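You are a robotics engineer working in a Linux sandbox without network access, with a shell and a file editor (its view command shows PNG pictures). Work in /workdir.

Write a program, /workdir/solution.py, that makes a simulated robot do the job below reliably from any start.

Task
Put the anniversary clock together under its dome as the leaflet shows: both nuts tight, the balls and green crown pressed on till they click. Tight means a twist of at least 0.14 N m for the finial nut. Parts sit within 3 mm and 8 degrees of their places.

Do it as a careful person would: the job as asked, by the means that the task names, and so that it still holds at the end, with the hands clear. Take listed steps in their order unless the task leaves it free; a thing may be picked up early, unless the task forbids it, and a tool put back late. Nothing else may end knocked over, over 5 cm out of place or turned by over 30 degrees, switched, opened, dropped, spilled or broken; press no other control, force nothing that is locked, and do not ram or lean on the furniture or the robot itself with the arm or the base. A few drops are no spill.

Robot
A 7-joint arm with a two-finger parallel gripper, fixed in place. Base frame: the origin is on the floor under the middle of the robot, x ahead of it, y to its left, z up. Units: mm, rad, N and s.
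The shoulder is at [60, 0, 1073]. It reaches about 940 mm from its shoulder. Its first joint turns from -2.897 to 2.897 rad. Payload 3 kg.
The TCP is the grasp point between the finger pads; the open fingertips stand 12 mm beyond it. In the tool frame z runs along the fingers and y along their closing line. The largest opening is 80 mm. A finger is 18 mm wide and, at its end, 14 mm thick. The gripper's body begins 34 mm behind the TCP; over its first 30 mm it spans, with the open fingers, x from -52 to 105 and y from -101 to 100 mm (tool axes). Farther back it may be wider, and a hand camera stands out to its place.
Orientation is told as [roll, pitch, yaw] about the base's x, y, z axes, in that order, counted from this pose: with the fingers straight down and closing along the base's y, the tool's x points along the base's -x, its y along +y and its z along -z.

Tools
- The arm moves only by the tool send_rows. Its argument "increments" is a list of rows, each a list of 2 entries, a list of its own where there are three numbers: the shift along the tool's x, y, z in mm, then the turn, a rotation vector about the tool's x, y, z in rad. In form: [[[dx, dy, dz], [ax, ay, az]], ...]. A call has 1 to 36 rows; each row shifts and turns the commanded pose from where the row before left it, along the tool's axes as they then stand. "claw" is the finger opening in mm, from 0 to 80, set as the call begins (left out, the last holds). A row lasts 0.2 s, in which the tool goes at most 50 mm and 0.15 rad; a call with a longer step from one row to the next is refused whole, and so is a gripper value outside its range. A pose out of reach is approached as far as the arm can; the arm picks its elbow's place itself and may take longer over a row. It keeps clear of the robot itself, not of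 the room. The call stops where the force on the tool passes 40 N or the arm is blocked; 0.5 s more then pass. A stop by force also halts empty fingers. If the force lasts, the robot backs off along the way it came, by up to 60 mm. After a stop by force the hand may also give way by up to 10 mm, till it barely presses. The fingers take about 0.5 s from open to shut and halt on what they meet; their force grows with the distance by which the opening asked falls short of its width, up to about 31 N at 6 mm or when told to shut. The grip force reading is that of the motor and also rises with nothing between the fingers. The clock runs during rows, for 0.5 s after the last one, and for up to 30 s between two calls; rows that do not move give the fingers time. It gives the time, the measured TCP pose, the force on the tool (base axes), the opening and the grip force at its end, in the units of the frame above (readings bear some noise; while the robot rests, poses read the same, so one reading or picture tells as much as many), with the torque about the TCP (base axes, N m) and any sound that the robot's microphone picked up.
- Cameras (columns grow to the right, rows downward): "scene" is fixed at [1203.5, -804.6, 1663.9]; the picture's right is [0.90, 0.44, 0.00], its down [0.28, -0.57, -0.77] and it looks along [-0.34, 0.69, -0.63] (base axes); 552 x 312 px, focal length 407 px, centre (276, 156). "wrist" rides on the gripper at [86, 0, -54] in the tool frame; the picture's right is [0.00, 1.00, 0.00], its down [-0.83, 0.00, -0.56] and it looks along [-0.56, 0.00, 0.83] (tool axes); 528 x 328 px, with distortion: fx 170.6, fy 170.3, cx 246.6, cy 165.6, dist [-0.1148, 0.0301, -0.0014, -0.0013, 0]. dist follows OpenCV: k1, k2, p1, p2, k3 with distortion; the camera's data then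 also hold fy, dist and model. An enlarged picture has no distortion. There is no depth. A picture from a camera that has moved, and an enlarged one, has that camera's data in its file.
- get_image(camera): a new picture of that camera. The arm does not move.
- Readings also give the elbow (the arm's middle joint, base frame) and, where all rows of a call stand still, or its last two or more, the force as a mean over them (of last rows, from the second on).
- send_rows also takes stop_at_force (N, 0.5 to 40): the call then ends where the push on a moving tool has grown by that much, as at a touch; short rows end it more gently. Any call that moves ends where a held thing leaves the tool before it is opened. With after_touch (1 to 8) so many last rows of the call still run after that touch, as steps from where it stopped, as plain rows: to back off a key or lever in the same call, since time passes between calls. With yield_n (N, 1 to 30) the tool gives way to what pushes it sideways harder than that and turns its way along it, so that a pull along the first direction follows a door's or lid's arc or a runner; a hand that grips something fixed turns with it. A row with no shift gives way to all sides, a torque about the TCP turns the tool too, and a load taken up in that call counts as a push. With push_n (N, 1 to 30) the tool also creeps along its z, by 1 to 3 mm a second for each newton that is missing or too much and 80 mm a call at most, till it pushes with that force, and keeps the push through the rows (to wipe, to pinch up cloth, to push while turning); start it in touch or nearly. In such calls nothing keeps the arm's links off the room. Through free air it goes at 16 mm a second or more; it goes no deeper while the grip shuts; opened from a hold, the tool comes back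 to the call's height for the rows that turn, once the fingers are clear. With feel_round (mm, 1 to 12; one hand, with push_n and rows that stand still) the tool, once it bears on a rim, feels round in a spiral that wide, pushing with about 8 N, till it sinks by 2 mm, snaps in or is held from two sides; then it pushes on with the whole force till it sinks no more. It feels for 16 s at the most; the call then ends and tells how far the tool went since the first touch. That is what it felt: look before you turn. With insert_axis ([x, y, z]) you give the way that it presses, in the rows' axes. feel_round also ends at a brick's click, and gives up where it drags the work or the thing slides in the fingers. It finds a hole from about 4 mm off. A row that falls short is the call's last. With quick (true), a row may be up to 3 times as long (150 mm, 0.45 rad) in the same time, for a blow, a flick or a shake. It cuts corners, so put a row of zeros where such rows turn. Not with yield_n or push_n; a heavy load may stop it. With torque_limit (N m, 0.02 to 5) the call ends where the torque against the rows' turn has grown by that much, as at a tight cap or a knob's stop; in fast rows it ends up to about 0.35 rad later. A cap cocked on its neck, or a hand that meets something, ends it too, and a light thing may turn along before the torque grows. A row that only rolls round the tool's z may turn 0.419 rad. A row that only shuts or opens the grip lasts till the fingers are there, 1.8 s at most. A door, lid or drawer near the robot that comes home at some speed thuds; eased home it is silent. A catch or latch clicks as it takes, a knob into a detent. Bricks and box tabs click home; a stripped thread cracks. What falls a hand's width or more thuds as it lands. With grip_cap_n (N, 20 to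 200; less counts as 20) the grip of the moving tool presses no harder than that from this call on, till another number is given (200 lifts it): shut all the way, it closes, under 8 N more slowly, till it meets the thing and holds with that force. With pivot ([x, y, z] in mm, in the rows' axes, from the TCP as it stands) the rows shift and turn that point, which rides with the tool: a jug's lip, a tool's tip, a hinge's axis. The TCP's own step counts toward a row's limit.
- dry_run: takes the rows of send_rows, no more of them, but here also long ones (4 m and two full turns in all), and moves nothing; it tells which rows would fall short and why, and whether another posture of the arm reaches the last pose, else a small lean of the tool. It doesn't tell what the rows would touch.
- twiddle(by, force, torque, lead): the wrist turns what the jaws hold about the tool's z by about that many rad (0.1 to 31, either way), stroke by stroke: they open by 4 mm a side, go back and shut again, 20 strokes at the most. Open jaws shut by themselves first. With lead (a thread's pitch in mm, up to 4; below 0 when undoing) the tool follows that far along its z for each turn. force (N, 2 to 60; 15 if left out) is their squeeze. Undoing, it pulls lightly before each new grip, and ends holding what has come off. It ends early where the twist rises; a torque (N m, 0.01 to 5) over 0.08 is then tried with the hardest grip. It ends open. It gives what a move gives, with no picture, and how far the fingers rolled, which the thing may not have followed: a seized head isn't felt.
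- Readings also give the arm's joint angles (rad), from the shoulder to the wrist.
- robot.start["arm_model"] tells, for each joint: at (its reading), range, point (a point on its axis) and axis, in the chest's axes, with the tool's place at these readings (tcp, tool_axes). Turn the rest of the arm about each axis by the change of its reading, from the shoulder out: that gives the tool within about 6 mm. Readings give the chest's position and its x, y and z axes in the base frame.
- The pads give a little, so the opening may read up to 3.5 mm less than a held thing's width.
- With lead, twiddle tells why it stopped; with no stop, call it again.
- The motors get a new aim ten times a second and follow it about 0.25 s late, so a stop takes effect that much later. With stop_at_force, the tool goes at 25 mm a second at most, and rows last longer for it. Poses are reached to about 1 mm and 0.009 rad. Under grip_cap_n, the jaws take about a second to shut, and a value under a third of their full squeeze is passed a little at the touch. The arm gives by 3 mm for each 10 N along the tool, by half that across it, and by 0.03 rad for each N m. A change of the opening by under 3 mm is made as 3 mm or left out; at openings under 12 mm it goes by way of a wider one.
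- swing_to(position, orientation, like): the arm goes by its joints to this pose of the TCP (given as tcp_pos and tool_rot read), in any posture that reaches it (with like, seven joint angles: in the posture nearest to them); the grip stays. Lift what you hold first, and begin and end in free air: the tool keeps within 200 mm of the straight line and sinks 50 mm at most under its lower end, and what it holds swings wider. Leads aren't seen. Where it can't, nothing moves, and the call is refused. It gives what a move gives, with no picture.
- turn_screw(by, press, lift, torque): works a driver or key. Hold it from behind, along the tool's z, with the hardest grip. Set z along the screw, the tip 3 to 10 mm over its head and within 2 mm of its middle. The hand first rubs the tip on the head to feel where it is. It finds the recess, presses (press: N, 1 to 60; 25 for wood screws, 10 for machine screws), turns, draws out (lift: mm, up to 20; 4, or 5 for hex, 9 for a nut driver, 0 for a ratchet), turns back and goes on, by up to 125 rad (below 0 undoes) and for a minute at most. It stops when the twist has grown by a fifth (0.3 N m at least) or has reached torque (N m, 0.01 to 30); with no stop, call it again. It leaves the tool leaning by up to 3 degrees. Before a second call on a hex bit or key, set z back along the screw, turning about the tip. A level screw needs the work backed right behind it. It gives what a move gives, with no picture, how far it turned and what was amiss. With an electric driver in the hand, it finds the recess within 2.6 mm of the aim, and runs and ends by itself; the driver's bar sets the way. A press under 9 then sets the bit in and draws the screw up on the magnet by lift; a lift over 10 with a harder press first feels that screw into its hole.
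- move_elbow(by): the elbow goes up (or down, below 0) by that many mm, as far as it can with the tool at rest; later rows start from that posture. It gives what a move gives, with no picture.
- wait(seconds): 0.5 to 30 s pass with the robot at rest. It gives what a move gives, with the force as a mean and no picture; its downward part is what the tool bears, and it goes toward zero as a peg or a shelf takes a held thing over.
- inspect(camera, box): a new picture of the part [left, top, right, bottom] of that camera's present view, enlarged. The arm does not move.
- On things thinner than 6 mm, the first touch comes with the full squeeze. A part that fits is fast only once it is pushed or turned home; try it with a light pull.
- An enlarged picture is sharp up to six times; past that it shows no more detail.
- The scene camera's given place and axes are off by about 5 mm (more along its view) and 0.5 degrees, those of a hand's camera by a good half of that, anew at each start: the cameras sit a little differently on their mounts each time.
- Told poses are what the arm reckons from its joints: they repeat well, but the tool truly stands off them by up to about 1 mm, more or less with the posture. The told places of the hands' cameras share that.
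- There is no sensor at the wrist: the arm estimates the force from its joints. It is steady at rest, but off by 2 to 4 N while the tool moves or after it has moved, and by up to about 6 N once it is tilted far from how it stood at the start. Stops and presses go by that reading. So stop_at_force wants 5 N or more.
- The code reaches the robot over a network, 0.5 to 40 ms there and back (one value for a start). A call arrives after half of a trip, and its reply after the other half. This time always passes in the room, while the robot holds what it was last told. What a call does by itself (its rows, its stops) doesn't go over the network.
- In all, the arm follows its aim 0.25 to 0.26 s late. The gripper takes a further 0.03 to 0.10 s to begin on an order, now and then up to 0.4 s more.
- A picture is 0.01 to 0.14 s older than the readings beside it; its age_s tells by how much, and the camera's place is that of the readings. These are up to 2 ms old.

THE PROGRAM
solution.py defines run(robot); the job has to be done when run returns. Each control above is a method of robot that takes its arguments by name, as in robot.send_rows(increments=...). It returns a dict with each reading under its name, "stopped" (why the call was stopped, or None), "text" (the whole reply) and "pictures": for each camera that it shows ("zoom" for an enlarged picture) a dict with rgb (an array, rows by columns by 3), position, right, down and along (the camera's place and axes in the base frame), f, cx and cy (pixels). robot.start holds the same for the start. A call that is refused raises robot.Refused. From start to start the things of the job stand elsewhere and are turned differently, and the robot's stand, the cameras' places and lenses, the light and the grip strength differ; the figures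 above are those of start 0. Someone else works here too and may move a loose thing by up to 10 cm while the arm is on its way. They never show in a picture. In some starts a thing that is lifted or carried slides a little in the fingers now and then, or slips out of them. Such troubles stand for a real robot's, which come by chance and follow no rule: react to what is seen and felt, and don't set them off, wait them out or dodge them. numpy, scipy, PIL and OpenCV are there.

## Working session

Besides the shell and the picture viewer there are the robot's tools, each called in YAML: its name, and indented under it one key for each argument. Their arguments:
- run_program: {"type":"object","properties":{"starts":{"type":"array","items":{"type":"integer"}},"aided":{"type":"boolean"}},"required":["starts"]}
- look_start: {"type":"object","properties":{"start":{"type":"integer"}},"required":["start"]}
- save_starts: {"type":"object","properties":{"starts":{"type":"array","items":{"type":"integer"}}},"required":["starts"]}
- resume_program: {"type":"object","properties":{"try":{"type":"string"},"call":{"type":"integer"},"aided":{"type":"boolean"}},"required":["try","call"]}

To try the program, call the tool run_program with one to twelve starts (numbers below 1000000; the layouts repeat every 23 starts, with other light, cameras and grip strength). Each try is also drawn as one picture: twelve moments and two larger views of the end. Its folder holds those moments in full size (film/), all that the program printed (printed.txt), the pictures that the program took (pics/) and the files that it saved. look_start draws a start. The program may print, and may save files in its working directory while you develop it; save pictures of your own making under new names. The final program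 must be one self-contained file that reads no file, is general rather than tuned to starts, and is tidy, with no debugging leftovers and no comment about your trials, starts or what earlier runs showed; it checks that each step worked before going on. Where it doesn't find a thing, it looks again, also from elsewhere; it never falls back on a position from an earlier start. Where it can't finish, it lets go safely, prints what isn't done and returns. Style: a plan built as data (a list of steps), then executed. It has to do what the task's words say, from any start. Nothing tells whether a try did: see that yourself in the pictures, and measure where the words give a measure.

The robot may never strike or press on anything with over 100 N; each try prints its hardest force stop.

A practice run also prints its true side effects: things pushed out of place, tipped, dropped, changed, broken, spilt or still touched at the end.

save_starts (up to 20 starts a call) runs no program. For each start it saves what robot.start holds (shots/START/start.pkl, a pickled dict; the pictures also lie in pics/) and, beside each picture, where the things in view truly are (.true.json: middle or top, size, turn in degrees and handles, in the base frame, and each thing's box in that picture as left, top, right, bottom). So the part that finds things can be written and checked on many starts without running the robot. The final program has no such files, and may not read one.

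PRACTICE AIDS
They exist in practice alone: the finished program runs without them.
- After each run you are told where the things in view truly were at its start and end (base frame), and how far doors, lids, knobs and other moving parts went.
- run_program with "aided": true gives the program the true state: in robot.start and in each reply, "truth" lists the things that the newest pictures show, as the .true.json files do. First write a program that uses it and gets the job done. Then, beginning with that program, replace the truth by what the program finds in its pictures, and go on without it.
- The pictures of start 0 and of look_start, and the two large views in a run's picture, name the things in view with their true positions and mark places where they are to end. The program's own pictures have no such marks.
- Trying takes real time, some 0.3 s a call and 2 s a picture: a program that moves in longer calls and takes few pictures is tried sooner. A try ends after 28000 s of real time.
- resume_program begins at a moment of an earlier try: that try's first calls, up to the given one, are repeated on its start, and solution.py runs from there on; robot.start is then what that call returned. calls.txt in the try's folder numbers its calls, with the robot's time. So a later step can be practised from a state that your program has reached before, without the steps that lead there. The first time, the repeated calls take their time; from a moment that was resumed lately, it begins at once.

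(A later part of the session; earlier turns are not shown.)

```bash
cd /workdir; cat src/h_chart.py src/i_eyes.py
```

```text
# ---------------------------------------------------------------------------
# Finding things on the table by their colours
# ---------------------------------------------------------------------------

# Each colour's tones (light, warm, green) beside the table's, and their spread.
COLOURS = {"table": ((-0.1, 0.0, 0.0), (0.3, 0.06, 0.04)),
           "pale": ((0.3, 0.27, 0.03), (0.5, 0.12, 0.04)),
           "wood": ((0.3, 0.69, 0.12), (0.25, 0.13, 0.04)),
           "brass": ((-0.3, 1.05, 0.3), (0.4, 0.3, 0.12)),
           "green": ((-0.5, 0.15, 0.37), (0.4, 0.24, 0.12))}
FARTHEST = 1040.0


def table_tones(views):
    tones = np.concatenate([view.tones[::8, ::8].reshape(-1, 3) for view in views])
    return np.median(tones[tones[:, 1] < np.percentile(tones[:, 1], 15) + 0.1], axis=0)


def colour_shares(view, reference):
    """For each colour, how likely each pixel is to show it. Shiny parts may mirror other colours."""
    tones = view.softened(1.0) - reference.astype(np.float32)
    likely = {name: (1 + (((tones - np.float32(mean)) / np.float32(spread)) ** 2).sum(2) / 4) ** -3.5 / np.prod(spread)
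              for name, (mean, spread) in COLOURS.items()}
    total = sum(likely.values())
    shares = {name: np.float32(value / total) for name, value in likely.items()}
    ground = shares["table"] + shares["wood"]
    for name in ("brass", "green"):
        shares[name] = 0.6 * shares[name] + 0.4 * (1 - ground)
    return dict(shares, any=1 - shares["table"], ground=ground)


class Chart:
    """Level maps, at any height, of the colours that some enlarged pictures show round a point of the table."""

    CELL = 3.0

    def __init__(self, views, reference, table):
        self.views, self.shares = views, [colour_shares(view, reference) for view in views]
        self.clear = [np.ones(view.rgb.shape[:2], np.float32) for view in views]
        self.covered, seen = set(), []
        for view, shares, clear in zip(views, self.shares, self.clear):
            for shape, pose in view.screens:
                self.blank(view, clear, shape, pose)
            seen.append(view.on_plane(8 * np.argwhere((shares["table"] * clear)[::8, ::8].T > 0.7), table))
        low, high = np.percentile(np.concatenate(seen), (0.2, 99.8), axis=0).clip(-1200, 1200)
        self.origin = np.array([low[0] - 30, low[1] - 30, table])
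        self.size = tuple(int((span + 60) / self.CELL) for span in (high - low)[:2])

    @staticmethod
    def blank(view, clear, shape, pose):
        for hull in shape.hulls:
            corners = cv2.convexHull(np.int32(np.clip(view.project(carry(pose, hull)), -2e4, 2e4)))
            cv2.fillConvexPoly(clear, corners, 0.0)
            cv2.polylines(clear, [corners], True, 0.0, 5)

    def cover(self, things):
        """Leave known things out of the maps, but for those that others may show on or through."""
        for thing in things:
            if thing not in self.covered and thing.kind not in (BOARD, REST, DOME):
                self.covered.add(thing)
                for view, clear in zip(self.views, self.clear):
                    view.screens.append((thing.kind.shape, thing.pose))
                    self.blank(view, clear, thing.kind.shape, thing.pose)

    def layer(self, colour, height):
        """For each cell at this height, the share of the pictures in which it has the colour."""
        total = np.zeros((*self.size[::-1], 2), np.float32)
        for view, shares, clear in zip(self.views, self.shares, self.clear):
            corners = view.on_plane(grid([0, view.size[0]], [0, view.size[1]]), self.origin[2] + height)
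            corners = np.clip((corners - self.origin)[:, :2] / self.CELL, 0, self.size).astype(int)
            (left, top), (right, bottom) = corners.min(0), corners.max(0)
            if right > left and bottom > top:
                lens = np.array([[view.focal[0], 0, view.centre[0]], [0, view.focal[1], view.centre[1]], [0, 0, 1]])
                first = self.origin + (left * self.CELL, top * self.CELL, height)
                mapping = lens @ view.pose[:3, :3].T @ np.c_[X * self.CELL, Y * self.CELL, first - view.eye]
                total[top:bottom, left:right] += cv2.warpPerspective(
                    cv2.merge([shares[colour] * clear, clear]), mapping, (int(right - left), int(bottom - top)),
                    flags=cv2.INTER_LINEAR | cv2.WARP_INVERSE_MAP)
        return total[..., 0] / np.maximum(total[..., 1], 0.5)

    def bare_points(self):
        """Points of the table that are bare for some way round."""
        bare = cv2.erode(np.uint8(self.layer("table", 0) > 0.45), np.ones((25, 25)), borderValue=0)
        return self.origin + np.argwhere(bare[::10, ::10].T) @ np.array([X, Y]) * 10 * self.CELL

    def stencil(self, kind, pose, height):
        """Weights for the cells in the shape's section at this height, and for those in a band round it."""
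        cells = int(kind.shape.radius / self.CELL) + 5
        steps = np.arange(-cells, cells + 1) * self.CELL
        points = grid(steps, steps, [height])
        if kind is DOME:
            outside = np.abs(np.hypot(*points.T[:2]) - DOME_SHAPE.high[0] + 1) - 2
        elif kind is LEAFLET:
            along, behind, _ = carry(inverse(pose), points).T
            outside = np.where(behind < 15, np.maximum(np.abs(along) - LEAFLET_SHAPE.high[0], -behind), np.inf)
        else:
            outside = kind.shape.outside(pose, points)
        return [np.float32(zone / max(zone.sum(), 1)).reshape(len(steps), -1).T
                for zone in (outside < 0, (outside > 3) & (outside < 10))]

    def sites(self, kind, boards):
        """The likeliest places for things of this kind, each as how well its colour fits and the poses worth a try."""
        colours = kind.colour, "ground" if kind.holds and kind.colour != "any" else "table"
        cells = grid(*[np.arange(size) * self.CELL for size in self.size], [BOARD_TOP / 2]) + self.origin
        on_board = np.zeros(self.size[::-1], bool)
        for board in boards:
            on_board |= (BOARD_SHAPE.outside(board.pose, cells, 0) < 0).reshape(self.size).T

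        @functools.cache
        def layer(colour, height):
            low = self.layer(colour, height)
            return np.where(on_board, self.layer(colour, height + BOARD_TOP), low) if boards else low

        choices, maps = [], []
        for rest in kind.rests:
            for poses in yaw_groups(kind, rest):
                pose = poses[len(poses) // 2]
                top = Thing(kind, pose).corners[:, 2].max()
                heights = kind.sections or ([8] if top < 25 else [3, round(0.5 * top), round(0.9 * top)])
                maps.append(sum(cv2.filter2D(layer(colour, height), -1, weights, borderType=cv2.BORDER_CONSTANT)
                                for height in heights
                                for colour, weights in zip(colours, self.stencil(kind, pose, height))) / len(heights) - 1)
                choices.append(poses)
        maps = np.array(maps)
        best, found = maps.max(0), []
        while len(found) < kind.count + 4 and best.max() > 0.55 * (found[kind.count - 1][0] if len(found) >= kind.count else 0.1):
            row, column = np.unravel_index(np.argmax(best), best.shape)
            place = self.origin + np.array([column, row, 0]) * self.CELL
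            fits = maps[:, max(row - 1, 0):row + 2, max(column - 1, 0):column + 2].max((1, 2))
            found.append((best[row, column], [shifted(pose, place) for poses, fit in zip(choices, fits)
                                              if fit > 0.8 * fits.max() for pose in poses]))
            cv2.circle(best, (int(column), int(row)), int(max(0.8 * kind.shape.radius, 15) / self.CELL), -1.0, -1)
        return found

    def views_of(self, thing):
        """The pictures that show most of a thing, and how many whole pictures of it they come to."""
        points = carry(thing.pose, thing.kind.shape.skin[::7])
        shares = np.array([(view.shows(view.project(points)) * sample(clear, view.project(points))).mean()
                           for view, clear in zip(self.views, self.clear)])
        order = np.argsort(-shares * [view.scale(thing.middle) ** 0.3 for view in self.views])
        order = order[(np.cumsum(shares[order]) < 3.2) & (shares[order] > 0.3 * shares.max())]
        return [self.views[index] for index in order], shares[order].sum()


def yaw_groups(kind, rest):
    """A resting thing's poses at all its different headings, in groups that look much alike from afar."""
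    turns = kind.turns if rest is UPRIGHT else 1
    if turns == ROUND:
        return [[resting(kind.shape, rest)]]
    reach = np.linalg.norm(Thing(kind, resting(kind.shape, rest)).corners[:, :2], axis=1).max()
    groups = int(np.clip(reach / 2, 12, 60) / turns + 0.5)
    steps = groups * int(np.ceil(2 * np.pi * max(reach, 15) / (5 * turns * groups)))
    return np.reshape([resting(kind.shape, frame(turn=Z * 2 * np.pi * k / (turns * steps)) @ rest)
                       for k in range(steps)], (groups, -1, 4, 4))


def props_under(part, things):
    """The board or the rest, where the part may lie on it."""
    return [prop for prop in things if prop.kind in (BOARD, REST) and part.kind.pinch_at
            and distance_from(prop, [part.middle])[0] < part.kind.shape.radius + 3]


def identify(kind, poses, views, props):
    """The pose, near one of the given ones or on a prop above it, that suits the edges best, and how well."""
    shape = kind.shape
    loose = 1.0 * (bool(props) and kind is PLATFORM)
    lifts = np.arange(0, 20, 3.0) if loose else [0] + [BOARD_TOP for prop in props if prop.kind is BOARD]
    shifts = np.concatenate([flat_grid(6 + 0.15 * min(shape.radius, 50), 1.5) + Z * lift for lift in lifts])
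    support = np.array([edge_support(shape, pose, views, shifts, 1.0) for pose in poses])
    tries = []
    for row in np.argsort(-support.max(1))[:3]:
        pose = shifted(poses[row], shifts[np.argmax(support[row])])
        spin = 0.1 * (kind.turns < ROUND or pose[2, 2] < 0.9)
        tries.append(refine(shape, pose, views, [3, 3, 4 * loose, 0.2 * loose, 0.2 * loose, spin],
                            reaches=(4.0, 2.0, 1.0, 0.6)[1 - int(loose or kind is LEAFLET):], worth=25)[0])
    return max(((edge_support(shape, pose, views)[0], pose) for pose in tries), key=lambda pair: pair[0])


def candidates(chart, kind, room):
    """Things of this kind that the chart may show, each with a score from its colour and its edges."""
    found = []
    for fit, poses in chart.sites(kind, room.all(BOARD)):
        guess = Thing(kind, poses[0])
        views, sightings = chart.views_of(guess)
        support, pose = identify(kind, poses, views, props_under(guess, room.standing()))
        thing = Thing(kind, pose, doubt=GLIMPSED)
        mistakes = sum(other.kind is kind and gap(other.middle, thing.middle) < 6 for other in room.mistaken)
        if not kind.holds or gap(thing.middle, (0, 0)) < FARTHEST:
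            found.append((support * min(sightings, 2) / 2 + fit - 0.3 * mistakes, thing))
    return found


def overlap(first, second):
    """Whether two things would stand in one another."""
    small, large = sorted((first, second), key=lambda thing: thing.kind.shape.radius)
    if gap(small.middle, large.middle) < 12 and not {small.kind, large.kind} & {BOARD, REST}:
        return True
    return (large.kind.shape.outside(large.pose, carry(small.pose, small.kind.shape.skin)) < -1).mean() > 0.15


SEARCH_ROUNDS = ((LEAFLET, BASE, BOARD, DOME), (REST, MOVEMENT), (PLATFORM, PENDULUM, PILLAR), (CROWN, NUT, FOOT, BALL))


def search(chart, room, wanted, least):
    """Add to the room what it lacks of the wanted kinds and scores well enough in the chart, large things first."""
    for kinds in SEARCH_ROUNDS:
        chart.cover(room.standing())
        found = [entry for kind in room.missing(kinds) if kind in wanted for entry in candidates(chart, kind, room)]
        for score, thing in sorted(found, key=lambda entry: -entry[0]):
            if score > least and room.missing([thing.kind]) and not any(overlap(thing, other) for other in room.standing()):
                room.things.append(thing)


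# ---------------------------------------------------------------------------
# Looking: over the whole table, and at single things from close by
# ---------------------------------------------------------------------------

AGREES, SURE = 0.25, 0.47
OVERVIEW_HEIGHT = 390.0
OVERVIEW_BOXES = [(left, top, left + 200, top + 124) for left in (47, 247) for top in (0, 120)]


class Eyes:
    def __init__(self, arm, camera, room, planner):
        self.arm, self.camera, self.room, self.planner = arm, camera, room, planner
        self.foot = np.array([*arm.joints.shoulder[:2], room.table])
        self.sector = self.table_sector(View(arm.robot.start["pictures"]["scene"]))

    def table_sector(self, view):
        """The first and last heading from the robot under which the table, the bluest thing there, lies in reach."""
        headings = np.radians(np.arange(-150, 151, 2))
        pixels = view.project(self.foot + np.arange(350, 901, 25)[:, None] * np.array([[level(way)] for way in headings]))
        blue = sample(view.tones, pixels)[..., 1] < np.percentile(view.tones[..., 1], 8) + 0.13
        found = headings[(blue & view.shows(pixels)).mean(1) > 0.25]
        return (found.min(), found.max()) if len(found) > 15 else (headings.min(), headings.max())

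    def overlook(self, way, distance):
        self.planner.travel(hand_at(self.foot + level(way) * distance + Z * OVERVIEW_HEIGHT, way, 0.3))
        self.camera.take()

    def chart(self, first, last, distance):
        """Picture the table from a row of high viewpoints between two headings."""
        ways = np.linspace(first, last, int(np.ceil((last - first) / 0.45)) + 1)
        views = []
        for way in ways if self.arm.angles[0] < ways.mean() else ways[::-1]:
            self.overlook(way, distance)
            views += [self.camera.take(box) for box in OVERVIEW_BOXES]
        return Chart(views, table_tones(views), self.room.table)

    def charts(self, near=None):
        """Charts from ever other viewpoints, the first round a given point, each with the score to ask for in it."""
        if near is not None:
            way = heading(near - self.foot)
            yield self.chart(way - 0.25, way + 0.25, np.clip(gap(near, self.foot) - 30, 400, 640)), 1.0
        for inset, distance in ((0.2, 585), (0.05, 640), (0.35, 450)):
            yield self.chart(self.sector[0] + inset, self.sector[1] - inset, distance), 0.65

    def survey(self):
        """Learn how the camera sits, and find everything on the table."""
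        arm, camera, room = self.arm, self.camera, self.room
        arm.follow([raised(arm.pose, max(room.table + OVERVIEW_HEIGHT - arm.pose[2, 3], 0))])
        self.overlook(np.mean(self.sector), 585)
        for opening in (24, 80):
            arm.grip(opening)
            camera.sight_fingers()
        camera.find_fingers()
        camera.calibrate()
        wanted = sum(SEARCH_ROUNDS, ())
        for chart, least in self.charts():
            room.bare_points = np.r_[room.bare_points, chart.bare_points()]
            search(chart, room, wanted, least)
            if not room.missing(wanted):
                break
        if room.missing(PARTS):
            raise Trouble("not found: " + ", ".join(kind.name for kind in room.missing(PARTS)))
        base = room.all(BASE)[0]
        views = [self.look_at(base) for _ in self.tour(base, 3, 260)]
        base.pose = camera.calibrate(self.locate(base, views)[0], views)
        base.built, base.fast, base.doubt = True, True, 0.0
        for thing in room.standing(base):
            thing.pose = raised(thing.pose, base.pose[2, 3] - room.table)
        room.table = base.pose[2, 3]

    def find_again(self, thing):
        """Search for a lost thing, first where it last was."""
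        room = self.room
        for chart, least in self.charts(thing.middle):
            if thing.members:
                clock = room.group(BASE)
                chart.cover(room.standing(*room.built()))
                score, found = max(candidates(chart, clock.kind, room) or [(0, None)], key=lambda entry: entry[0])
                if score > least:
                    twins = [found.pose @ quarter(k) for k in (0, 2)]
                    room.put(clock, min(twins, key=lambda pose: angle_between(pose[:3, 0], clock.pose[:3, 0])))
                    return
            else:
                search(chart, room, [lost.kind for lost in room.lost], least)
                if not room.missing([thing.kind]) or thing.kind in SMALL_PARTS and self.look_among(thing, SMALL_PARTS):
                    return
        raise Trouble(f"the {thing.kind.name} can't be found")

    def look_among(self, thing, kinds):
        """Look closely at the parts that were only glimpsed, till one turns out to be the lost thing. Tells whether one did."""
        room = self.room
        glimpsed = [other for kind in kinds for other in room.loose(kind) if other.doubt >= GLIMPSED]
        for other in sorted(glimpsed, key=lambda other: gap(other.middle, thing.middle)):
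            if room.missing([thing.kind]) and not self.confirm(other):
                room.lose(other)
        return not room.missing([thing.kind])

    def tour(self, thing, count, distance=None, **options):
        """Take the hand to some viewpoints on the thing, pausing at each."""
        viewpoints = self.planner.viewpoints(thing, distance or 150 + 1.2 * thing.kind.shape.radius, **options)
        for pose, angles in itertools.islice(viewpoints, count + 4):
            try:
                self.planner.travel(pose, angles)
            except NoWay:
                continue
            yield pose
            count -= 1
            if not count:
                return

    def look_at(self, thing, border=12):
        """An enlarged picture of the thing from where the hand is."""
        view = self.camera.aimed_at(thing.corners, border)
        if self.room.held:
            self.room.held.pose = self.camera.tool_in(view) @ inverse(self.room.grasp.pose)
        view.screens += [(other.kind.shape, other.pose) for other in self.room.things
                         if other is not thing and other not in thing.members and other.kind is not DOME]
        return view

    def in_sight(self, thing):
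        points = carry(thing.pose, thing.kind.shape.skin[::5])
        return self.camera.lens.shows(self.camera.pixels_from(self.arm.pose, points)).mean() > (
            0.2 if thing.kind is LEAFLET else 0.6)

    def neighbours(self, thing):
        """The loose things that the hand comes near when it takes this one."""
        return [other for other in self.room.standing(thing, *self.room.built())
                if distance_from(other, [thing.middle])[0] < (125 if other.kind.shape.high[2] > 40 else 45)]

    def locate(self, thing, views):
        """The pose near its present one in which a standing thing suits the pictures best, and how well each agrees.
        Beside the board or the rest, the platform may lean on it or lie flat."""
        shape, spin = thing.looks, 1.0 * (thing.kind.turns < ROUND or thing.tilt > 0.1)
        level_pose = frame(thing.pose[:3, 3], Z * heading(thing.pose[:3, 0]))

        def fitted(pose, sink, lean):
            pose = best_match(shape, swung(pose, Z, thing.middle, 1.3 / shape.radius, 4 if spin else 0), views,
                              flat_grid(8, 0.5), 0.7 if len(views) > 1 else 0.4)
            slips = [own_slip(shape, pose, view) for view in views] if len(views) > 1 else None
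            return refine(shape, pose, views, [3, 3, sink, lean, lean, spin * 3 / shape.radius], reaches=(0.8, 0.5, 0.3),
                          slips=slips, slacks=[0.6] * len(views) if slips else None)

        if thing.kind is PLATFORM and not thing.built and props_under(thing, self.room.things):
            pose, supports = fitted(fitted(thing.pose, 2.0, 0.05)[0], 2.0, 0.05)
            if Thing(PLATFORM, pose).corners[:, 2].min() > self.room.table - 3.5:
                return pose, supports
            return fitted(raised(level_pose, self.room.table - level_pose[2, 3]), 0.3, 0.0)
        if any(member.kind is PENDULUM for member in thing.members):
            return fitted(level_pose, 0.7, 0.01)
        return fitted(thing.pose, 0.7 if thing.built or thing.kind is BASE else 0.3, 0.0)

    def recognise(self, point, views):
        """The small part, lying in any way near a point, that suits the pictures best, and how well."""
        place, found = np.array([*point[:2], self.room.table]), []
        for kind in SMALL_PARTS:
            poses = [shifted(pose, place) for rest in kind.rests for group in yaw_groups(kind, rest) for pose in group]
            props = props_under(Thing(kind, poses[0]), self.room.standing())
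            thing = Thing(kind, identify(kind, poses, views, props)[1], doubt=1.0)
            thing.pose, supports = self.locate(thing, views)
            found.append((thing, np.mean(supports)))
        return max(found, key=lambda entry: entry[1])

    def measure(self, thing, viewpoints=0):
        """Measure a thing and its neighbours from some new viewpoints, or else from where the hand is.
        What seems to be gone gets a look of its own before it counts as lost."""
        watched = {other: [] for other in [thing] + self.neighbours(thing)}
        for _ in self.tour(thing, viewpoints) if viewpoints else [None]:
            for other, views in watched.items():
                if other is thing or self.in_sight(other):
                    views.append(self.look_at(other))
        if not watched[thing]:
            if thing.doubt >= GLIMPSED:
                self.room.lose(thing)
            raise NoWay(f"there is no view of the {thing.kind.name}")
        gone = [other for other, views in watched.items() if views and not self.update(other, views)]
        doubted = [other for other in gone if other is not thing or not viewpoints]
        here, angles = self.arm.aim, self.arm.angles
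        gone = [other for other in gone if other not in doubted or not self.confirm(other)]
        for other in gone:
            self.room.lose(other)
        if gone:
            raise Trouble(f"the {gone[0].kind.name} is not where it was")
        if doubted and not viewpoints:
            self.planner.travel(here, angles)

    def confirm(self, thing):
        """Give a thing a look of its own. Tells whether it shows."""
        views = [self.look_at(thing) for _ in self.tour(thing, 2)]
        return bool(views) and self.update(thing, views)

    def update(self, thing, views):
        """Note the pose that the pictures give; through the held dome, only a plain change.
        Tells whether they show the thing there. Another part that it was taken for is noted instead."""
        views = [view for view in views if len(view.outline(thing.looks, thing.pose)[0]) > 25]
        if not views:
            return True
        pose, supports = self.locate(thing, views)
        if thing.kind in SMALL_PARTS and not thing.built and np.mean(supports) < SURE:
            if len(views) == 1 and thing.doubt >= GLIMPSED:
                return False
            other, support = self.recognise(thing.middle, views) if len(views) > 1 else (None, 0)
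            if support > max(SURE, np.mean(supports) + 0.15):
                if any(overlap(other, known) for known in self.room.standing(thing)):
                    return False
                if other.kind is not thing.kind:
                    self.room.things.append(other)
                    return False
                pose, supports = other.pose, [support]
        if supports[-1] < AGREES and np.mean(supports) < 1.5 * AGREES:
            return False
        if self.room.held not in self.room.all(DOME) or gap(pose[:3, 3], thing.pose[:3, 3]) > 5:
            self.room.put(thing, pose)
        thing.doubt = min(thing.doubt, 0.5 if len(views) > 1 else 1.5)
        return True

    def check_held(self):
        """Measure how the held part sits in the fingers: it may have slid down or swung about the closing line.
        The platform, held by its pins, may also have twisted."""
        thing = self.room.held
        thing.pose = self.arm.pose @ inverse(self.room.grasp.pose)
        view = self.look_at(thing, 20)
        shape, tool = thing.kind.shape, self.camera.tool_in(view)
        pads, closing = carry(tool, Z * 3.5), tool[:3, 1]
        slides = np.arange(-10, 14, 0.4)[:, None] * unit(closing * closing[2] - Z)
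        swing, best = 0.05 * (thing.kind is not BALL), (AGREES, None)
        searches = [(closing, 4, swing / 10), (closing, 20, swing / 10)] if swing else [(closing, 0, 0.0)]
        for axis, count, twist in searches + [(tool[:3, 2], 12, swing)] * (thing.kind is PLATFORM):
            pose = best_match(shape, swung(thing.pose, axis, pads, min(1.2 / shape.radius, 0.06), count), [view], slides, 0.3)
            pose, (support,) = refine(shape, pose, [view], [2, 0.2, 2, twist, swing, twist], tool[:3, :3], pads)
            best = max(best, (support, pose), key=lambda entry: entry[0])
            if support > (0.76 if thing.kind is PLATFORM else 0.62):
                break
        if best[1] is not None:
            thing.pose, self.room.grasp = best[1], Hold(inverse(best[1]) @ tool, self.room.grasp.width)

    def height_over(self, part, highest=12.0):
        """How far above its noted pose a built-in part shows. Raises where it doesn't show there at all."""
        shape, views = part.kind.shape, [self.look_at(part, 20)]
        shifts = grid(*[np.arange(-1, 1.1, 0.5)] * 2, np.arange(-3, highest + 0.1, 0.5))
        for again in range(3):
            if again:
                self.measure(self.room.group(PENDULUM if part.kind in (PENDULUM, BALL) else BASE), 2)
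                views = [self.look_at(part, 20) for _ in self.tour(part, 1 + again)]
            pose = best_match(shape, [part.pose], views, shifts * (1 + again, 1 + again, 1), 0.3)
            height = pose[2, 3] - part.pose[2, 3]
            if edge_support(shape, pose, views)[0] > AGREES and (abs(height) < 1.6 or again):
                return height
        self.room.lose(part)
        raise Trouble(f"the {part.kind.name} is not on the clock")

    def hole_of(self, ball):
        """The way that a ball's hole points; None where it shows from no side."""
        self.measure(ball, 2)
        views = [self.look_at(ball) for _ in self.tour(ball, 2)]
        views += [self.look_at(ball) for _ in self.tour(ball, 8, 200, pitches=(-0.2, -0.35), row=0.45)]
        hole, support = find_hole(ball.pose, views)
        return hole if support > 0.36 else None
```

```bash
cd /workdir; cat src/j_worker.py | head -250
```

```text
# ---------------------------------------------------------------------------
# Handling the parts
# ---------------------------------------------------------------------------

LIGHT_TOUCH, HARDEST_PUSH = 6.0, 32.0
SIDE_GIVE = 0.18
TUMBLES = ((np.radians(66), 0), (np.radians(50), 3))
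DEAR = 3.2
STRAYED = 5.5
NUDGES = [(0, 0, 0), (0, 0, 0), 1.5 * X, -1.5 * X, 1.5 * Y, -1.5 * Y]
NUT_SEAT, NUT_ROLL, NUT_PITCH = 109.6, 12 * np.pi, 1.0
NUT_TWIST, FIRM_STROKE = 0.2, 1.2
NUT_TURNING = holds(Z * 6.4, 19, (0,), (7,))


@dataclass
class Fitting:
    """How a kind of part goes on. places: in the carrier's frame. travel: the way down its pin or rod.
    catch: how far short of its place it may be let go. finish: the skill that makes it fast.
    snug: whether its pin is worth feeling for. slides: how far it may be left to slide down a rod.
    further: how far past its place the hand goes on for a touch."""
    kind: Kind
    places: list
    travel: float
    catch: float
    finish: object
    snug: bool = True
    carrier: Kind = BASE
    slides: tuple = (0,)
    further: float = 1.0


class Worker:
    def __init__(self, robot):
        self.arm, self.room = Arm(robot), Room()
        self.camera = Camera(robot, self.arm)
        self.planner = Planner(self.arm, self.camera, self.room)
        self.eyes = Eyes(self.arm, self.camera, self.room, self.planner)
        self.clicks_before = 0

    # ----- taking and letting go -----

    def close_on(self, thing, hold, access):
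        """Bring the fingers from the hover pose to a hold, and shut them."""
        arm, goal = self.arm, thing.pose @ hold.pose
        if arm.follow([backed(goal, 25)], 20):
            goal = arm.trimmed(goal, backed(goal, 25))
            arm.follow(between(arm.aim, backed(goal, 6), 4) + between(backed(goal, 6), goal, 1.5), stop_at_force=TOUCH)
        if np.linalg.norm(arm.pose[:3, 3] - goal[:3, 3]) < 3:
            arm.grip(0)
            if max(hold.width - hold.play - 6, 1.5) < arm.opening < hold.width + 3:
                return
            arm.grip(access.opening)
        self.planner.failures.append(goal)
        arm.follow([backed(goal, access.hover)], 15)
        raise Trouble(f"the fingers did not get hold of the {thing.kind.name}")

    def approach(self, access):
        """Go to the hover pose of an access, with the fingers ready for it."""
        self.arm.grip(access.opening)
        self.planner.travel(backed(access.pose, access.hover), access.angles)

    def take(self, thing, move):
        arm, room = self.arm, self.room
        self.approach(move.take)
        self.eyes.measure(thing)
        self.close_on(thing, move.hold, move.take)
        aside = carry(inverse(arm.pose), (thing.pose @ move.hold.pose)[:3, 3])[1]
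        width = move.hold.width - move.hold.play * (arm.opening < move.hold.width - 6)
        room.held, room.grasp = thing, Hold(inverse(thing.pose) @ arm.pose @ frame(Y * aside), width)
        thing.built = False
        arm.follow([raised(arm.aim, LIFT)], 12)
        self.check_grip()

    def has_slipped(self):
        """Whether the held thing has left the fingers; it is then noted as lost."""
        thing = self.room.held
        thing.pose = self.arm.pose @ inverse(self.room.grasp.pose)
        if self.arm.opening < max(self.room.grasp.width - 8, 1.5):
            self.room.lose(thing)
        return self.room.held is None

    def check_grip(self):
        name = self.room.held.kind.name
        if self.has_slipped():
            raise Trouble(f"the {name} slipped out of the fingers")

    def lower(self, goal, travel, further):
        """Lower the held part, slowly where it may meet something. A stage at the height of the one before makes up
        for the arm's miss there; the dome, which no pin guides, is set down anew till it lands on its place.
        Tells how far above the goal the part came to rest."""
        arm, aim, last_height = self.arm, goal, None
        underside = inverse(self.room.grasp.pose)[:3, 3]
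        stages = [(travel + 4, 8, TOUCH), (travel + 4, 2, TOUCH), (max(travel - 5, -further), 0.8, LIGHT_TOUCH)]
        stages += [(12, 5, TOUCH)] * ((travel > 25) + (travel > 100)) + [(-further, 1.5, TOUCH)] * (travel - 5 > -further)
        for height, stride, force in stages:
            if height == last_height:
                aim = arm.trimmed(aim, raised(goal, height), underside)
            arm.follow([raised(aim, height)], stride, stop_at_force=force)
            last_height = height
            if arm.reply["stopped"]:
                break
        for _ in range(3 * (travel > 100)):
            miss = carry(goal, underside) - carry(arm.pose, underside)
            if miss[2] > -5 and 0.7 < gap(miss, (0, 0)) < 4:
                aim = shifted(aim, miss * (0.8, 0.8, 0))
                arm.follow([raised(aim, 6 - miss[2])], 2, stop_at_force=15)
                arm.follow([raised(aim, -further)], 1.5, stop_at_force=TOUCH)
        reached = arm.pose[2, 3]
        if reached - arm.aim[2, 3] > 1:
            arm.follow([raised(arm.aim, reached - arm.aim[2, 3])])
        self.check_grip()
        return reached - goal[2, 3]

    def insert(self, fitting, goal, travel):
        """Lower the held part onto its pin or rod, feeling for a snug one. Tells whether it went on."""
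        arm, part = self.arm, self.room.held
        height = self.lower(goal, travel, fitting.further)
        if fitting.snug and (part.righted or part.kind is not BALL):
            for urge in (lambda: arm.follow([raised(arm.aim, -height - 1)], 0.8, stop_at_force=TOUCH), arm.feel):
                if height >= fitting.catch:
                    urge()
                    self.check_grip()
                    height = arm.pose[2, 3] - goal[2, 3]
        return -fitting.further - 3 < height < fitting.catch and gap(arm.pose[:3, 3], goal[:3, 3]) < STRAYED

    def let_go(self, access):
        self.arm.grip(access.opening)
        self.room.held = None
        self.arm.follow([backed(self.arm.aim, access.hover)], 12)

    def put_down(self, move):
        """Stand the held thing on the table."""
        thing = self.room.held
        goal = move.seat.pose @ self.room.grasp.pose
        self.planner.travel(raised(goal, 40), move.put.angles)
        self.check_grip()
        self.lower(goal, 4, 2.0)
        self.let_go(move.put)
        thing.pose, thing.doubt = raised(move.seat.pose, -move.seat.slide), 3.0

    def put_aside(self, thing):
        """Move a loose thing to a free spot from where it is easier to take; by the very fingertips, if need be."""
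        rest = min(thing.kind.rests, key=lambda turn: abs(turn[2, 2] - thing.pose[2, 2]))
        seats = self.planner.table_seats(thing, rest)
        move = (self.planner.move(thing, seats, thing.kind.holds + pinches(thing))
                or self.planner.move(thing, seats, pinches(thing, range(0, 360, 5), range(-50, 51, 5), (7.5, 10))))
        if move is not None:
            self.take(thing, move)
            self.put_down(move)
        return move is not None

    def clear_round(self, part):
        """Move aside the nearest loose part that may keep the hand from this one."""
        others = [other for other in self.eyes.neighbours(part) if other.kind.holds]
        for other in sorted(others, key=lambda other: distance_from(other, [part.middle])[0] - 0.5 * other.kind.shape.high[2]):
            self.eyes.measure(other, 2)
            if self.put_aside(other):
                return

    def empty_hand(self):
        """Put down whatever is in the hand; from just over the table, where the hand can't get lower."""
        thing = self.room.held
        if thing is not None and not self.has_slipped():
            for drop, rest in itertools.product((0, 5, 12, 25), thing.kind.rests):
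                seats = [replace(seat, pose=raised(seat.pose, drop), slide=drop) for seat in self.planner.table_seats(thing, rest)]
                move = self.planner.move(thing, seats, [self.room.grasp])
                if move is not None:
                    return self.put_down(move)
            raise NoWay(f"there is no place to put the {thing.kind.name} down")

    def regain(self):
        """After a trouble: free the hand, and find what is lost."""
        room = self.room
        self.empty_hand()
        while room.lost:
            thing = room.lost[0]
            self.arm.grip(80)
            surplus = [kind for kind in SMALL_PARTS if len(room.all(kind)) > kind.count]
            if thing.members or not self.eyes.look_among(thing, surplus):
                self.eyes.find_again(thing)
            room.lost.pop(0)

    # ----- building parts in -----

    def free_seats(self, fitting):
        carrier = self.room.all(fitting.carrier)[0]
        taken = [thing.pose[:3, 3] for thing in self.room.all(fitting.kind) if thing.built]
        poses = [carrier.pose @ place for place in fitting.places]
        return [Seat(raised(pose, slide), fitting.travel - slide, slide / 40, slide) for pose in poses
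                for slide in fitting.slides if all(gap(pose[:3, 3], point) > 12 for point in taken)]

    def best_move(self, part, seats):
        """The best move of a part to a seat. One that is the same at both ends is noted with the better end up."""
        poses = [part.pose]
        if part.kind.either_way_up and part.tilt > 1:
            poses.append(part.pose @ frame(2 * part.kind.shape.middle, Y * np.pi))
        best, best_pose = None, part.pose
        for part.pose in poses:
            move = self.planner.move(part, seats, part.kind.holds)
            if move is not None and (best is None or move.cost < best.cost):
                best, best_pose = move, part.pose
        part.pose = best_pose
        return best

    def measured(self, kind):
        """The base or the pendulum with all that is fixed to it, newly measured."""
        group = self.room.group(kind)
        self.eyes.measure(group, 2)
        return group

    def fetch(self, kind, seats):
        """Take a part of this kind in a hold that suits one of the seats."""
        parts = self.room.loose(kind)
        moves = [self.best_move(part, seats) if len(parts) > 1 else None for part in parts]
        part = parts[np.argmin([move.cost if move else np.inf for move in moves])]
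        self.eyes.measure(part, 2)
        move = self.best_move(part, seats)
        if (move is None or move.cost - move.seat.cost > DEAR) and self.put_aside(part):
            self.eyes.measure(part, 2)
            move = self.best_move(part, seats)
        if move is None:
            self.clear_round(part)
            raise NoWay(f"there was no way to bring the {kind.name} to its place")
        self.take(part, move)
        self.eyes.check_held()
        return part, self.planner.move(part, seats, [self.room.grasp]) or move

    def bring(self, fitting):
        """Fetch a part and leave it on its pin or rod."""
        arm, room = self.arm, self.room
        carrier = self.measured(fitting.carrier)
        if fitting.kind is BALL:
            carrier = self.offer_pin(fitting, carrier)
        part, move = self.fetch(fitting.kind, self.free_seats(fitting))
        seat, place = move.seat, inverse(carrier.pose) @ move.seat.pose
        self.planner.travel(raised(seat.pose @ room.grasp.pose, seat.travel + 35), move.put.angles)
        self.clicks_before = arm.clicks
        for nudge in NUDGES[:2 if part.kind is BALL else None]:
            self.check_grip()
            self.eyes.check_held()
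            self.eyes.measure(carrier)
            goal = shifted(carrier.pose @ place @ room.grasp.pose, nudge)
            if self.insert(fitting, goal, seat.travel):
                self.let_go(move.put)
                part.pose, part.built, part.doubt = raised(carrier.pose @ place, -seat.slide), True, 0.0
                return part
            arm.follow([raised(goal, seat.travel + 35)], 8)
```

```bash
cd /workdir; cat src/j_worker.py | tail -n +251; cat src/y_plan.py
```

```text
        if part.kind is BALL:
            self.right_ball(part)
        else:
            self.planner.failures.append(goal)
        raise Trouble(f"the {part.kind.name} did not go on")

    def assemble(self, fitting):
        waiting = [part for part in self.room.all(fitting.kind) if part.built and not part.fast]
        part = waiting[0] if waiting else self.bring(fitting)
        fitting.finish(self, part)
        part.fast = True

    def see_seated(self, part):
        """Check by eye that a part has gone all the way down."""
        height = self.eyes.height_over(part)
        if height > 2.5:
            self.ease_down(part, height)
            raise Trouble(f"the {part.kind.name} stood too high")

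    def ease_down(self, part, height):
        """Take hold of a part that hangs on its pin or rod, and feel it further down."""
        seated, part.pose = part.pose, raised(part.pose, height)
        try:
            found = self.planner.reach(part, part.kind.holds)
            if found is not None:
                hold, access = found
                self.approach(access)
                self.close_on(part, hold, access)
                self.arm.feel()
                self.let_go(access)
        finally:
            part.pose = seated

    def press_home(self, part):
        """Push straight down on a part with the shut fingertips, giving way to side forces, till it clicks."""
        arm = self.arm
        height = self.eyes.height_over(part)
        if arm.clicks > self.clicks_before:
            return
        top = Z * (part.kind.shape.high[2] + max(height, 1.5) + 3)
        found = self.planner.reach(part, holds(top, 0, (0,), (12,)) + holds(top, 0, (0,), (12,), cost=0.3, asides=(-4, 4))
                                   + holds(top, 0, (-6, 6), (12,), cost=3))
        if found is None:
            raise NoWay(f"there is no way to press on the {part.kind.name}")
        goal = part.pose @ found[0].pose
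        self.approach(found[1])
        arm.follow([raised(goal, 10)], 15)
        arm.follow([arm.trimmed(goal, raised(goal, 10))], 4, rest=2, stop_at_force=TOUCH)
        idle = arm.force
        for _ in range(30):
            push = arm.force - idle
            if arm.clicks > self.clicks_before or push[2] > HARDEST_PUSH or arm.reply["stopped"]:
                break
            arm.follow([shifted(arm.aim, [*(SIDE_GIVE * push[:2]), -1.0])], rest=2)
        arm.follow([raised(goal, 4), backed(goal, found[1].hover)], 10)
        if arm.clicks == self.clicks_before:
            raise Trouble(f"the {part.kind.name} did not click")

    def clear_sweep(self, nut):
        """Move aside the loose parts that the hand would sweep over as it turns a nut."""
        for other in self.room.standing(*self.room.built()):
            obstacle = Obstacles([other], self.room.table)
            if other.kind.holds and min(obstacle.clearance(hand_shape(30), nut.pose @ hold.pose) for hold in NUT_TURNING) < 8:
                self.eyes.measure(other, 2)
                self.put_aside(other)

    def grasp_nut(self, nut):
        """Shut the fingers on a nut from above, with the wrist free to roll on. Tells the access that was used."""
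        postures = self.planner.postures([nut.pose @ hold.pose for hold in NUT_TURNING])[0]
        found = self.planner.reach(nut, [hold for hold, angles in zip(NUT_TURNING, postures)
                                         if angles[6] < self.arm.joints.high[6] - FIRM_STROKE - 0.1])
        if found is None:
            raise NoWay("there is no way to turn the nut")
        hold, access = found
        self.approach(access)
        self.eyes.measure(self.room.group(BASE))
        self.close_on(nut, hold, access)
        return access

    def twiddle_home(self):
        """Turn the held nut till the twist rises, after all its turns or twice running."""
        rolled, rose = 0.0, False
        while rolled < NUT_ROLL + 6 and self.arm.opening > 10:
            reply = self.arm.call("twiddle", by=25 if rolled < 10 else 31, force=15, torque=NUT_TWIST, lead=NUT_PITCH)
            roll, rose_before, rose = abs(reply["fingers rolled"]), rose, "torque" in str(reply["stopped"])
            rolled += max(roll, 3)
            if rose and (rolled > NUT_ROLL - 4 or rose_before):
                return

    def wrench(self):
        """Turn the held nut on with the hardest grip. Tells whether it stood so firm that its corners forced
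        the fingers apart, which takes well over the twist that counts as tight."""
        openings = [self.arm.opening]
        for rolled in np.linspace(0, FIRM_STROKE, 13)[1:]:
            if not self.arm.follow([self.arm.aim @ frame(turn=Z * FIRM_STROKE / 12)], rest=1):
                return False
            openings.append(self.arm.opening)
            if rolled > 0.45 and np.ptp(openings) < 0.15:
                return False
        return (openings - np.minimum.accumulate(openings)).max() > 0.35

    def screw_down(self, nut):
        """Run a nut down its rod from above, and draw it tight."""
        self.clear_sweep(nut)
        self.measured(BASE)
        nut.pose = raised(nut.pose, self.eyes.height_over(nut, 8))
        access = self.grasp_nut(nut)
        self.twiddle_home()
        self.let_go(access)
        nut.pose = raised(nut.pose, self.room.table + NUT_SEAT - nut.pose[2, 3])
        self.measured(BASE)
        if self.eyes.height_over(nut) > 2.5:
            raise Trouble("the nut did not run down")
        access = self.grasp_nut(nut)
        tight = self.wrench()
        self.let_go(access)
        if not tight:
            raise Trouble("the nut is not tight")

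    # ----- a ball that does not lie on its flat -----

    def tumble(self, ball, hole):
        """Take a ball and put it down again, turned so as to bring its hole as far down as one hold allows."""
        centre, height = BALL_SHAPE.solids[0].at, Z * BALL_SHAPE.solids[0].radius
        ball.pose = frame((*ball.middle[:2], self.room.table) + height, Z * heading(hole)) @ inverse(centre)
        seats = [Seat(frame(spot + height, Z * yaw) @ frame(turn=Y * min(angle_between(hole, -Z), most)) @ inverse(centre), cost=cost)
                 for most, cost in TUMBLES for spot in self.planner.free_spots(ball) for yaw in np.radians(range(0, 360, 45))]
        move = self.planner.move(ball, seats, holds(Z * 8.3, 19, range(-39, 40, 3), (8,), (0, 180)))
        if move is None:
            return self.put_aside(ball)
        self.take(ball, move)
        self.put_down(move)
        ball.pose = frame([*ball.middle[:2], self.room.table])

    def right_ball(self, ball):
        """Put the held ball down in the open, and turn it over till its hole shows from no side.
        One that seemed right before and still did not go on is first tipped, so as to bring its hole to light."""
        self.empty_hand()
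        if ball.righted:
            ball.righted = False
            self.eyes.measure(ball, 2)
            self.tumble(ball, X)
        for _ in range(6):
            hole = self.eyes.hole_of(ball)
            if hole is None:
                ball.righted = True
                return
            self.tumble(ball, hole)

    # ----- the pendulum's turn -----

    def pendulum_yaw(self):
        base, pendulum = self.room.all(BASE)[0], self.room.all(PENDULUM)[0]
        return heading((inverse(base.pose) @ pendulum.pose)[:3, 0])

    def turn_pendulum(self, pendulum, angle):
        """Turn the pendulum on its pin by its head, with the hand's width passing between the rods."""
        arm, room, planner = self.arm, self.room, self.planner
        head = room.all(PENDULUM)[0]
        choices = holds(Z * 48, 14.7, (0, -12, 12), (6,), np.degrees(np.array([0, np.pi]) - self.pendulum_yaw() - angle / 2))
        ways = [[turned(head.pose @ hold.pose, Z * share * angle, head.pose[:3, 3]) for share in np.linspace(0, 1, 7)]
                for hold in choices]
        others = planner.obstacles(*pendulum.members)
        for hold, way, cost in zip(choices, ways, planner.postures(np.array(ways))[1].max(1)):
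            hold.cost = cost + 10 * max(3 - min(others.clearance(hand_shape(28), pose) for pose in way), 0)
        found = planner.reach(head, [hold for hold in choices if hold.cost < 20])
        if found is None:
            raise NoWay("there is no way to turn the pendulum")
        hold, access = found
        self.approach(access)
        self.eyes.measure(pendulum)
        self.close_on(head, hold, access)
        start = arm.aim
        arm.follow([turned(start, Z * share * angle, head.pose[:3, 3]) for share in np.linspace(0, 1, 16)[1:]], 25, rest=2)
        room.put(pendulum, turned(pendulum.pose, Z * turn_between(start, arm.aim)[2]))
        self.let_go(access)
        return self.measured(PENDULUM)

    def offer_pin(self, fitting, pendulum):
        """Turn the pendulum till a bare pin stands where the hand gets at it between the rods."""
        def offered(angle):
            seats = [turned(seat.pose, Z * angle, pendulum.pose[:3, 3]) for seat in self.free_seats(fitting)]
            return any(self.planner.reach(Thing(BALL, pose), BALL.holds) for pose in seats)

        for _ in range(3):
            if offered(0):
                break
            askew = (self.pendulum_yaw() + np.pi / 4) % (np.pi / 2) - np.pi / 4
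            pendulum = self.turn_pendulum(pendulum, (np.pi / 2 if offered(np.pi / 2) else -np.pi / 2) - askew)
        return pendulum

    def square_pendulum(self):
        """Leave the pendulum's arms along and across the line of the rods."""
        self.measured(BASE)
        pendulum = self.measured(PENDULUM)
        for _ in range(3):
            askew = (self.pendulum_yaw() + np.pi / 4) % (np.pi / 2) - np.pi / 4
            if abs(askew) < np.radians(3):
                return
            pendulum = self.turn_pendulum(pendulum, -askew)
        raise Trouble("the pendulum stands askew")

    # ----- before and after -----

    def survey(self):
        self.eyes.survey()

    def make_room(self, fittings):
        """Move aside the parts that the growing clock would shut in."""
        room, clock = self.room, []
        for index, fitting in enumerate(fittings):
            gone = [thing for earlier in fittings[:index] for thing in room.loose(earlier.kind)]
            for part in room.loose(fitting.kind):
                if clock and distance_from(room.all(BASE)[0], [part.middle])[0] < 130:
                    present, room.things = room.things, room.standing(*gone) + clock
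                    shut_in = self.planner.reach(part, part.kind.holds, LIFT) is None
                    room.things = present
                    if shut_in:
                        self.eyes.measure(part, 2)
                        self.put_aside(part)
            clock += [Thing(fitting.kind, room.all(BASE)[0].pose @ place) for place in fitting.places]

    def look_over(self, kinds):
        """Check through the dome that these parts still stand in their places."""
        for part in [part for kind in kinds for part in self.room.all(kind)]:
            if not part.built or self.eyes.height_over(part) > 2.5:
                raise Trouble(f"the {part.kind.name} is out of its place")

    def stand_clear(self):
        self.arm.grip(80)
        self.eyes.overlook(self.arm.angles[0], 450)

    def give_up(self):
        """Let go of what is in the hand as safely as can be, and draw back."""
        try:
            self.empty_hand()
            self.stand_clear()
        except Trouble as trouble:
            print(f"could not stand clear: {trouble}")


# ---------------------------------------------------------------------------
# The plan, in the leaflet's order
# ---------------------------------------------------------------------------

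ATTEMPTS = 12


def on_rods(height):
    return [frame((side * ROD_X, 0, height)) for side in (-1, 1)]


FIT_PENDULUM = Fitting(PENDULUM, [frame(Z * 34.7)], 25.3, 8, Worker.see_seated)
FIT_BALL = Fitting(BALL, [quarter(k) @ frame((PIN_CIRCLE, 0, 4.9)) for k in range(4)], 9.4, 4.5, Worker.press_home,
                   carrier=PENDULUM)
FIT_FOOT = Fitting(FOOT, on_rods(PLINTH_TOP), 90, 15, Worker.see_seated, snug=False, slides=(0, 25, 47, 60))
FIT_PILLAR = Fitting(PILLAR, on_rods(43), 78, 15, Worker.see_seated, snug=False, slides=(0, 25, 50))
FIT_PLATFORM = Fitting(PLATFORM, [frame(Z * 105)], 16, 6, Worker.see_seated, snug=False)
FIT_NUT = Fitting(NUT, on_rods(116), 5, 3.6, Worker.screw_down)
FIT_MOVEMENT = Fitting(MOVEMENT, [frame(Z * 109.6) @ quarter(k) for k in (0, 2)], 9.5, 4, Worker.see_seated)
FIT_CROWN = Fitting(CROWN, [frame(Z * 183.6)], 8.2, 5, Worker.press_home)
FIT_DOME = Fitting(DOME, [frame(Z * 22)], 195, 7, Worker.see_seated, snug=False, further=8)

PLAN = [
    ("find the parts", Worker.survey),
    ("make room round the base", Worker.make_room, [FIT_FOOT, FIT_PILLAR, FIT_PLATFORM, FIT_NUT, FIT_MOVEMENT, FIT_CROWN]),
    ("put the pendulum on the centre pin", Worker.assemble, FIT_PENDULUM),
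    *[(f"press ball {number} onto the pendulum", Worker.assemble, FIT_BALL) for number in (1, 2, 3, 4)],
    ("square the pendulum", Worker.square_pendulum),
    *[(f"put foot {number} on its rod", Worker.assemble, FIT_FOOT) for number in (1, 2)],
    *[(f"put pillar {number} on its rod", Worker.assemble, FIT_PILLAR) for number in (1, 2)],
    ("lay the platform on the pillars", Worker.assemble, FIT_PLATFORM),
    *[(f"screw nut {number} tight", Worker.assemble, FIT_NUT) for number in (1, 2)],
    ("stand the movement on the platform", Worker.assemble, FIT_MOVEMENT),
    ("press the crown onto the movement", Worker.assemble, FIT_CROWN),
    ("set the dome over the clock", Worker.assemble, FIT_DOME),
    ("look the clock over", Worker.look_over, [MOVEMENT, CROWN]),
    ("stand clear", Worker.stand_clear),
]


def carry_out(worker, name, action, *arguments):
    """Do one step, trying again after a trouble. Tells whether it is done."""
    for _ in range(ATTEMPTS):
        try:
            worker.regain()
            action(worker, *arguments)
            print(f"done: {name}")
            return True
        except Trouble as trouble:
            print(f"trouble ({name}): {trouble}")
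    return False


def run(robot):
    worker = Worker(robot)
    for index, step in enumerate(PLAN):
        if not carry_out(worker, *step):
            worker.give_up()
            print("not done: " + "; ".join(name for name, *_ in PLAN[index:]))
            return
```

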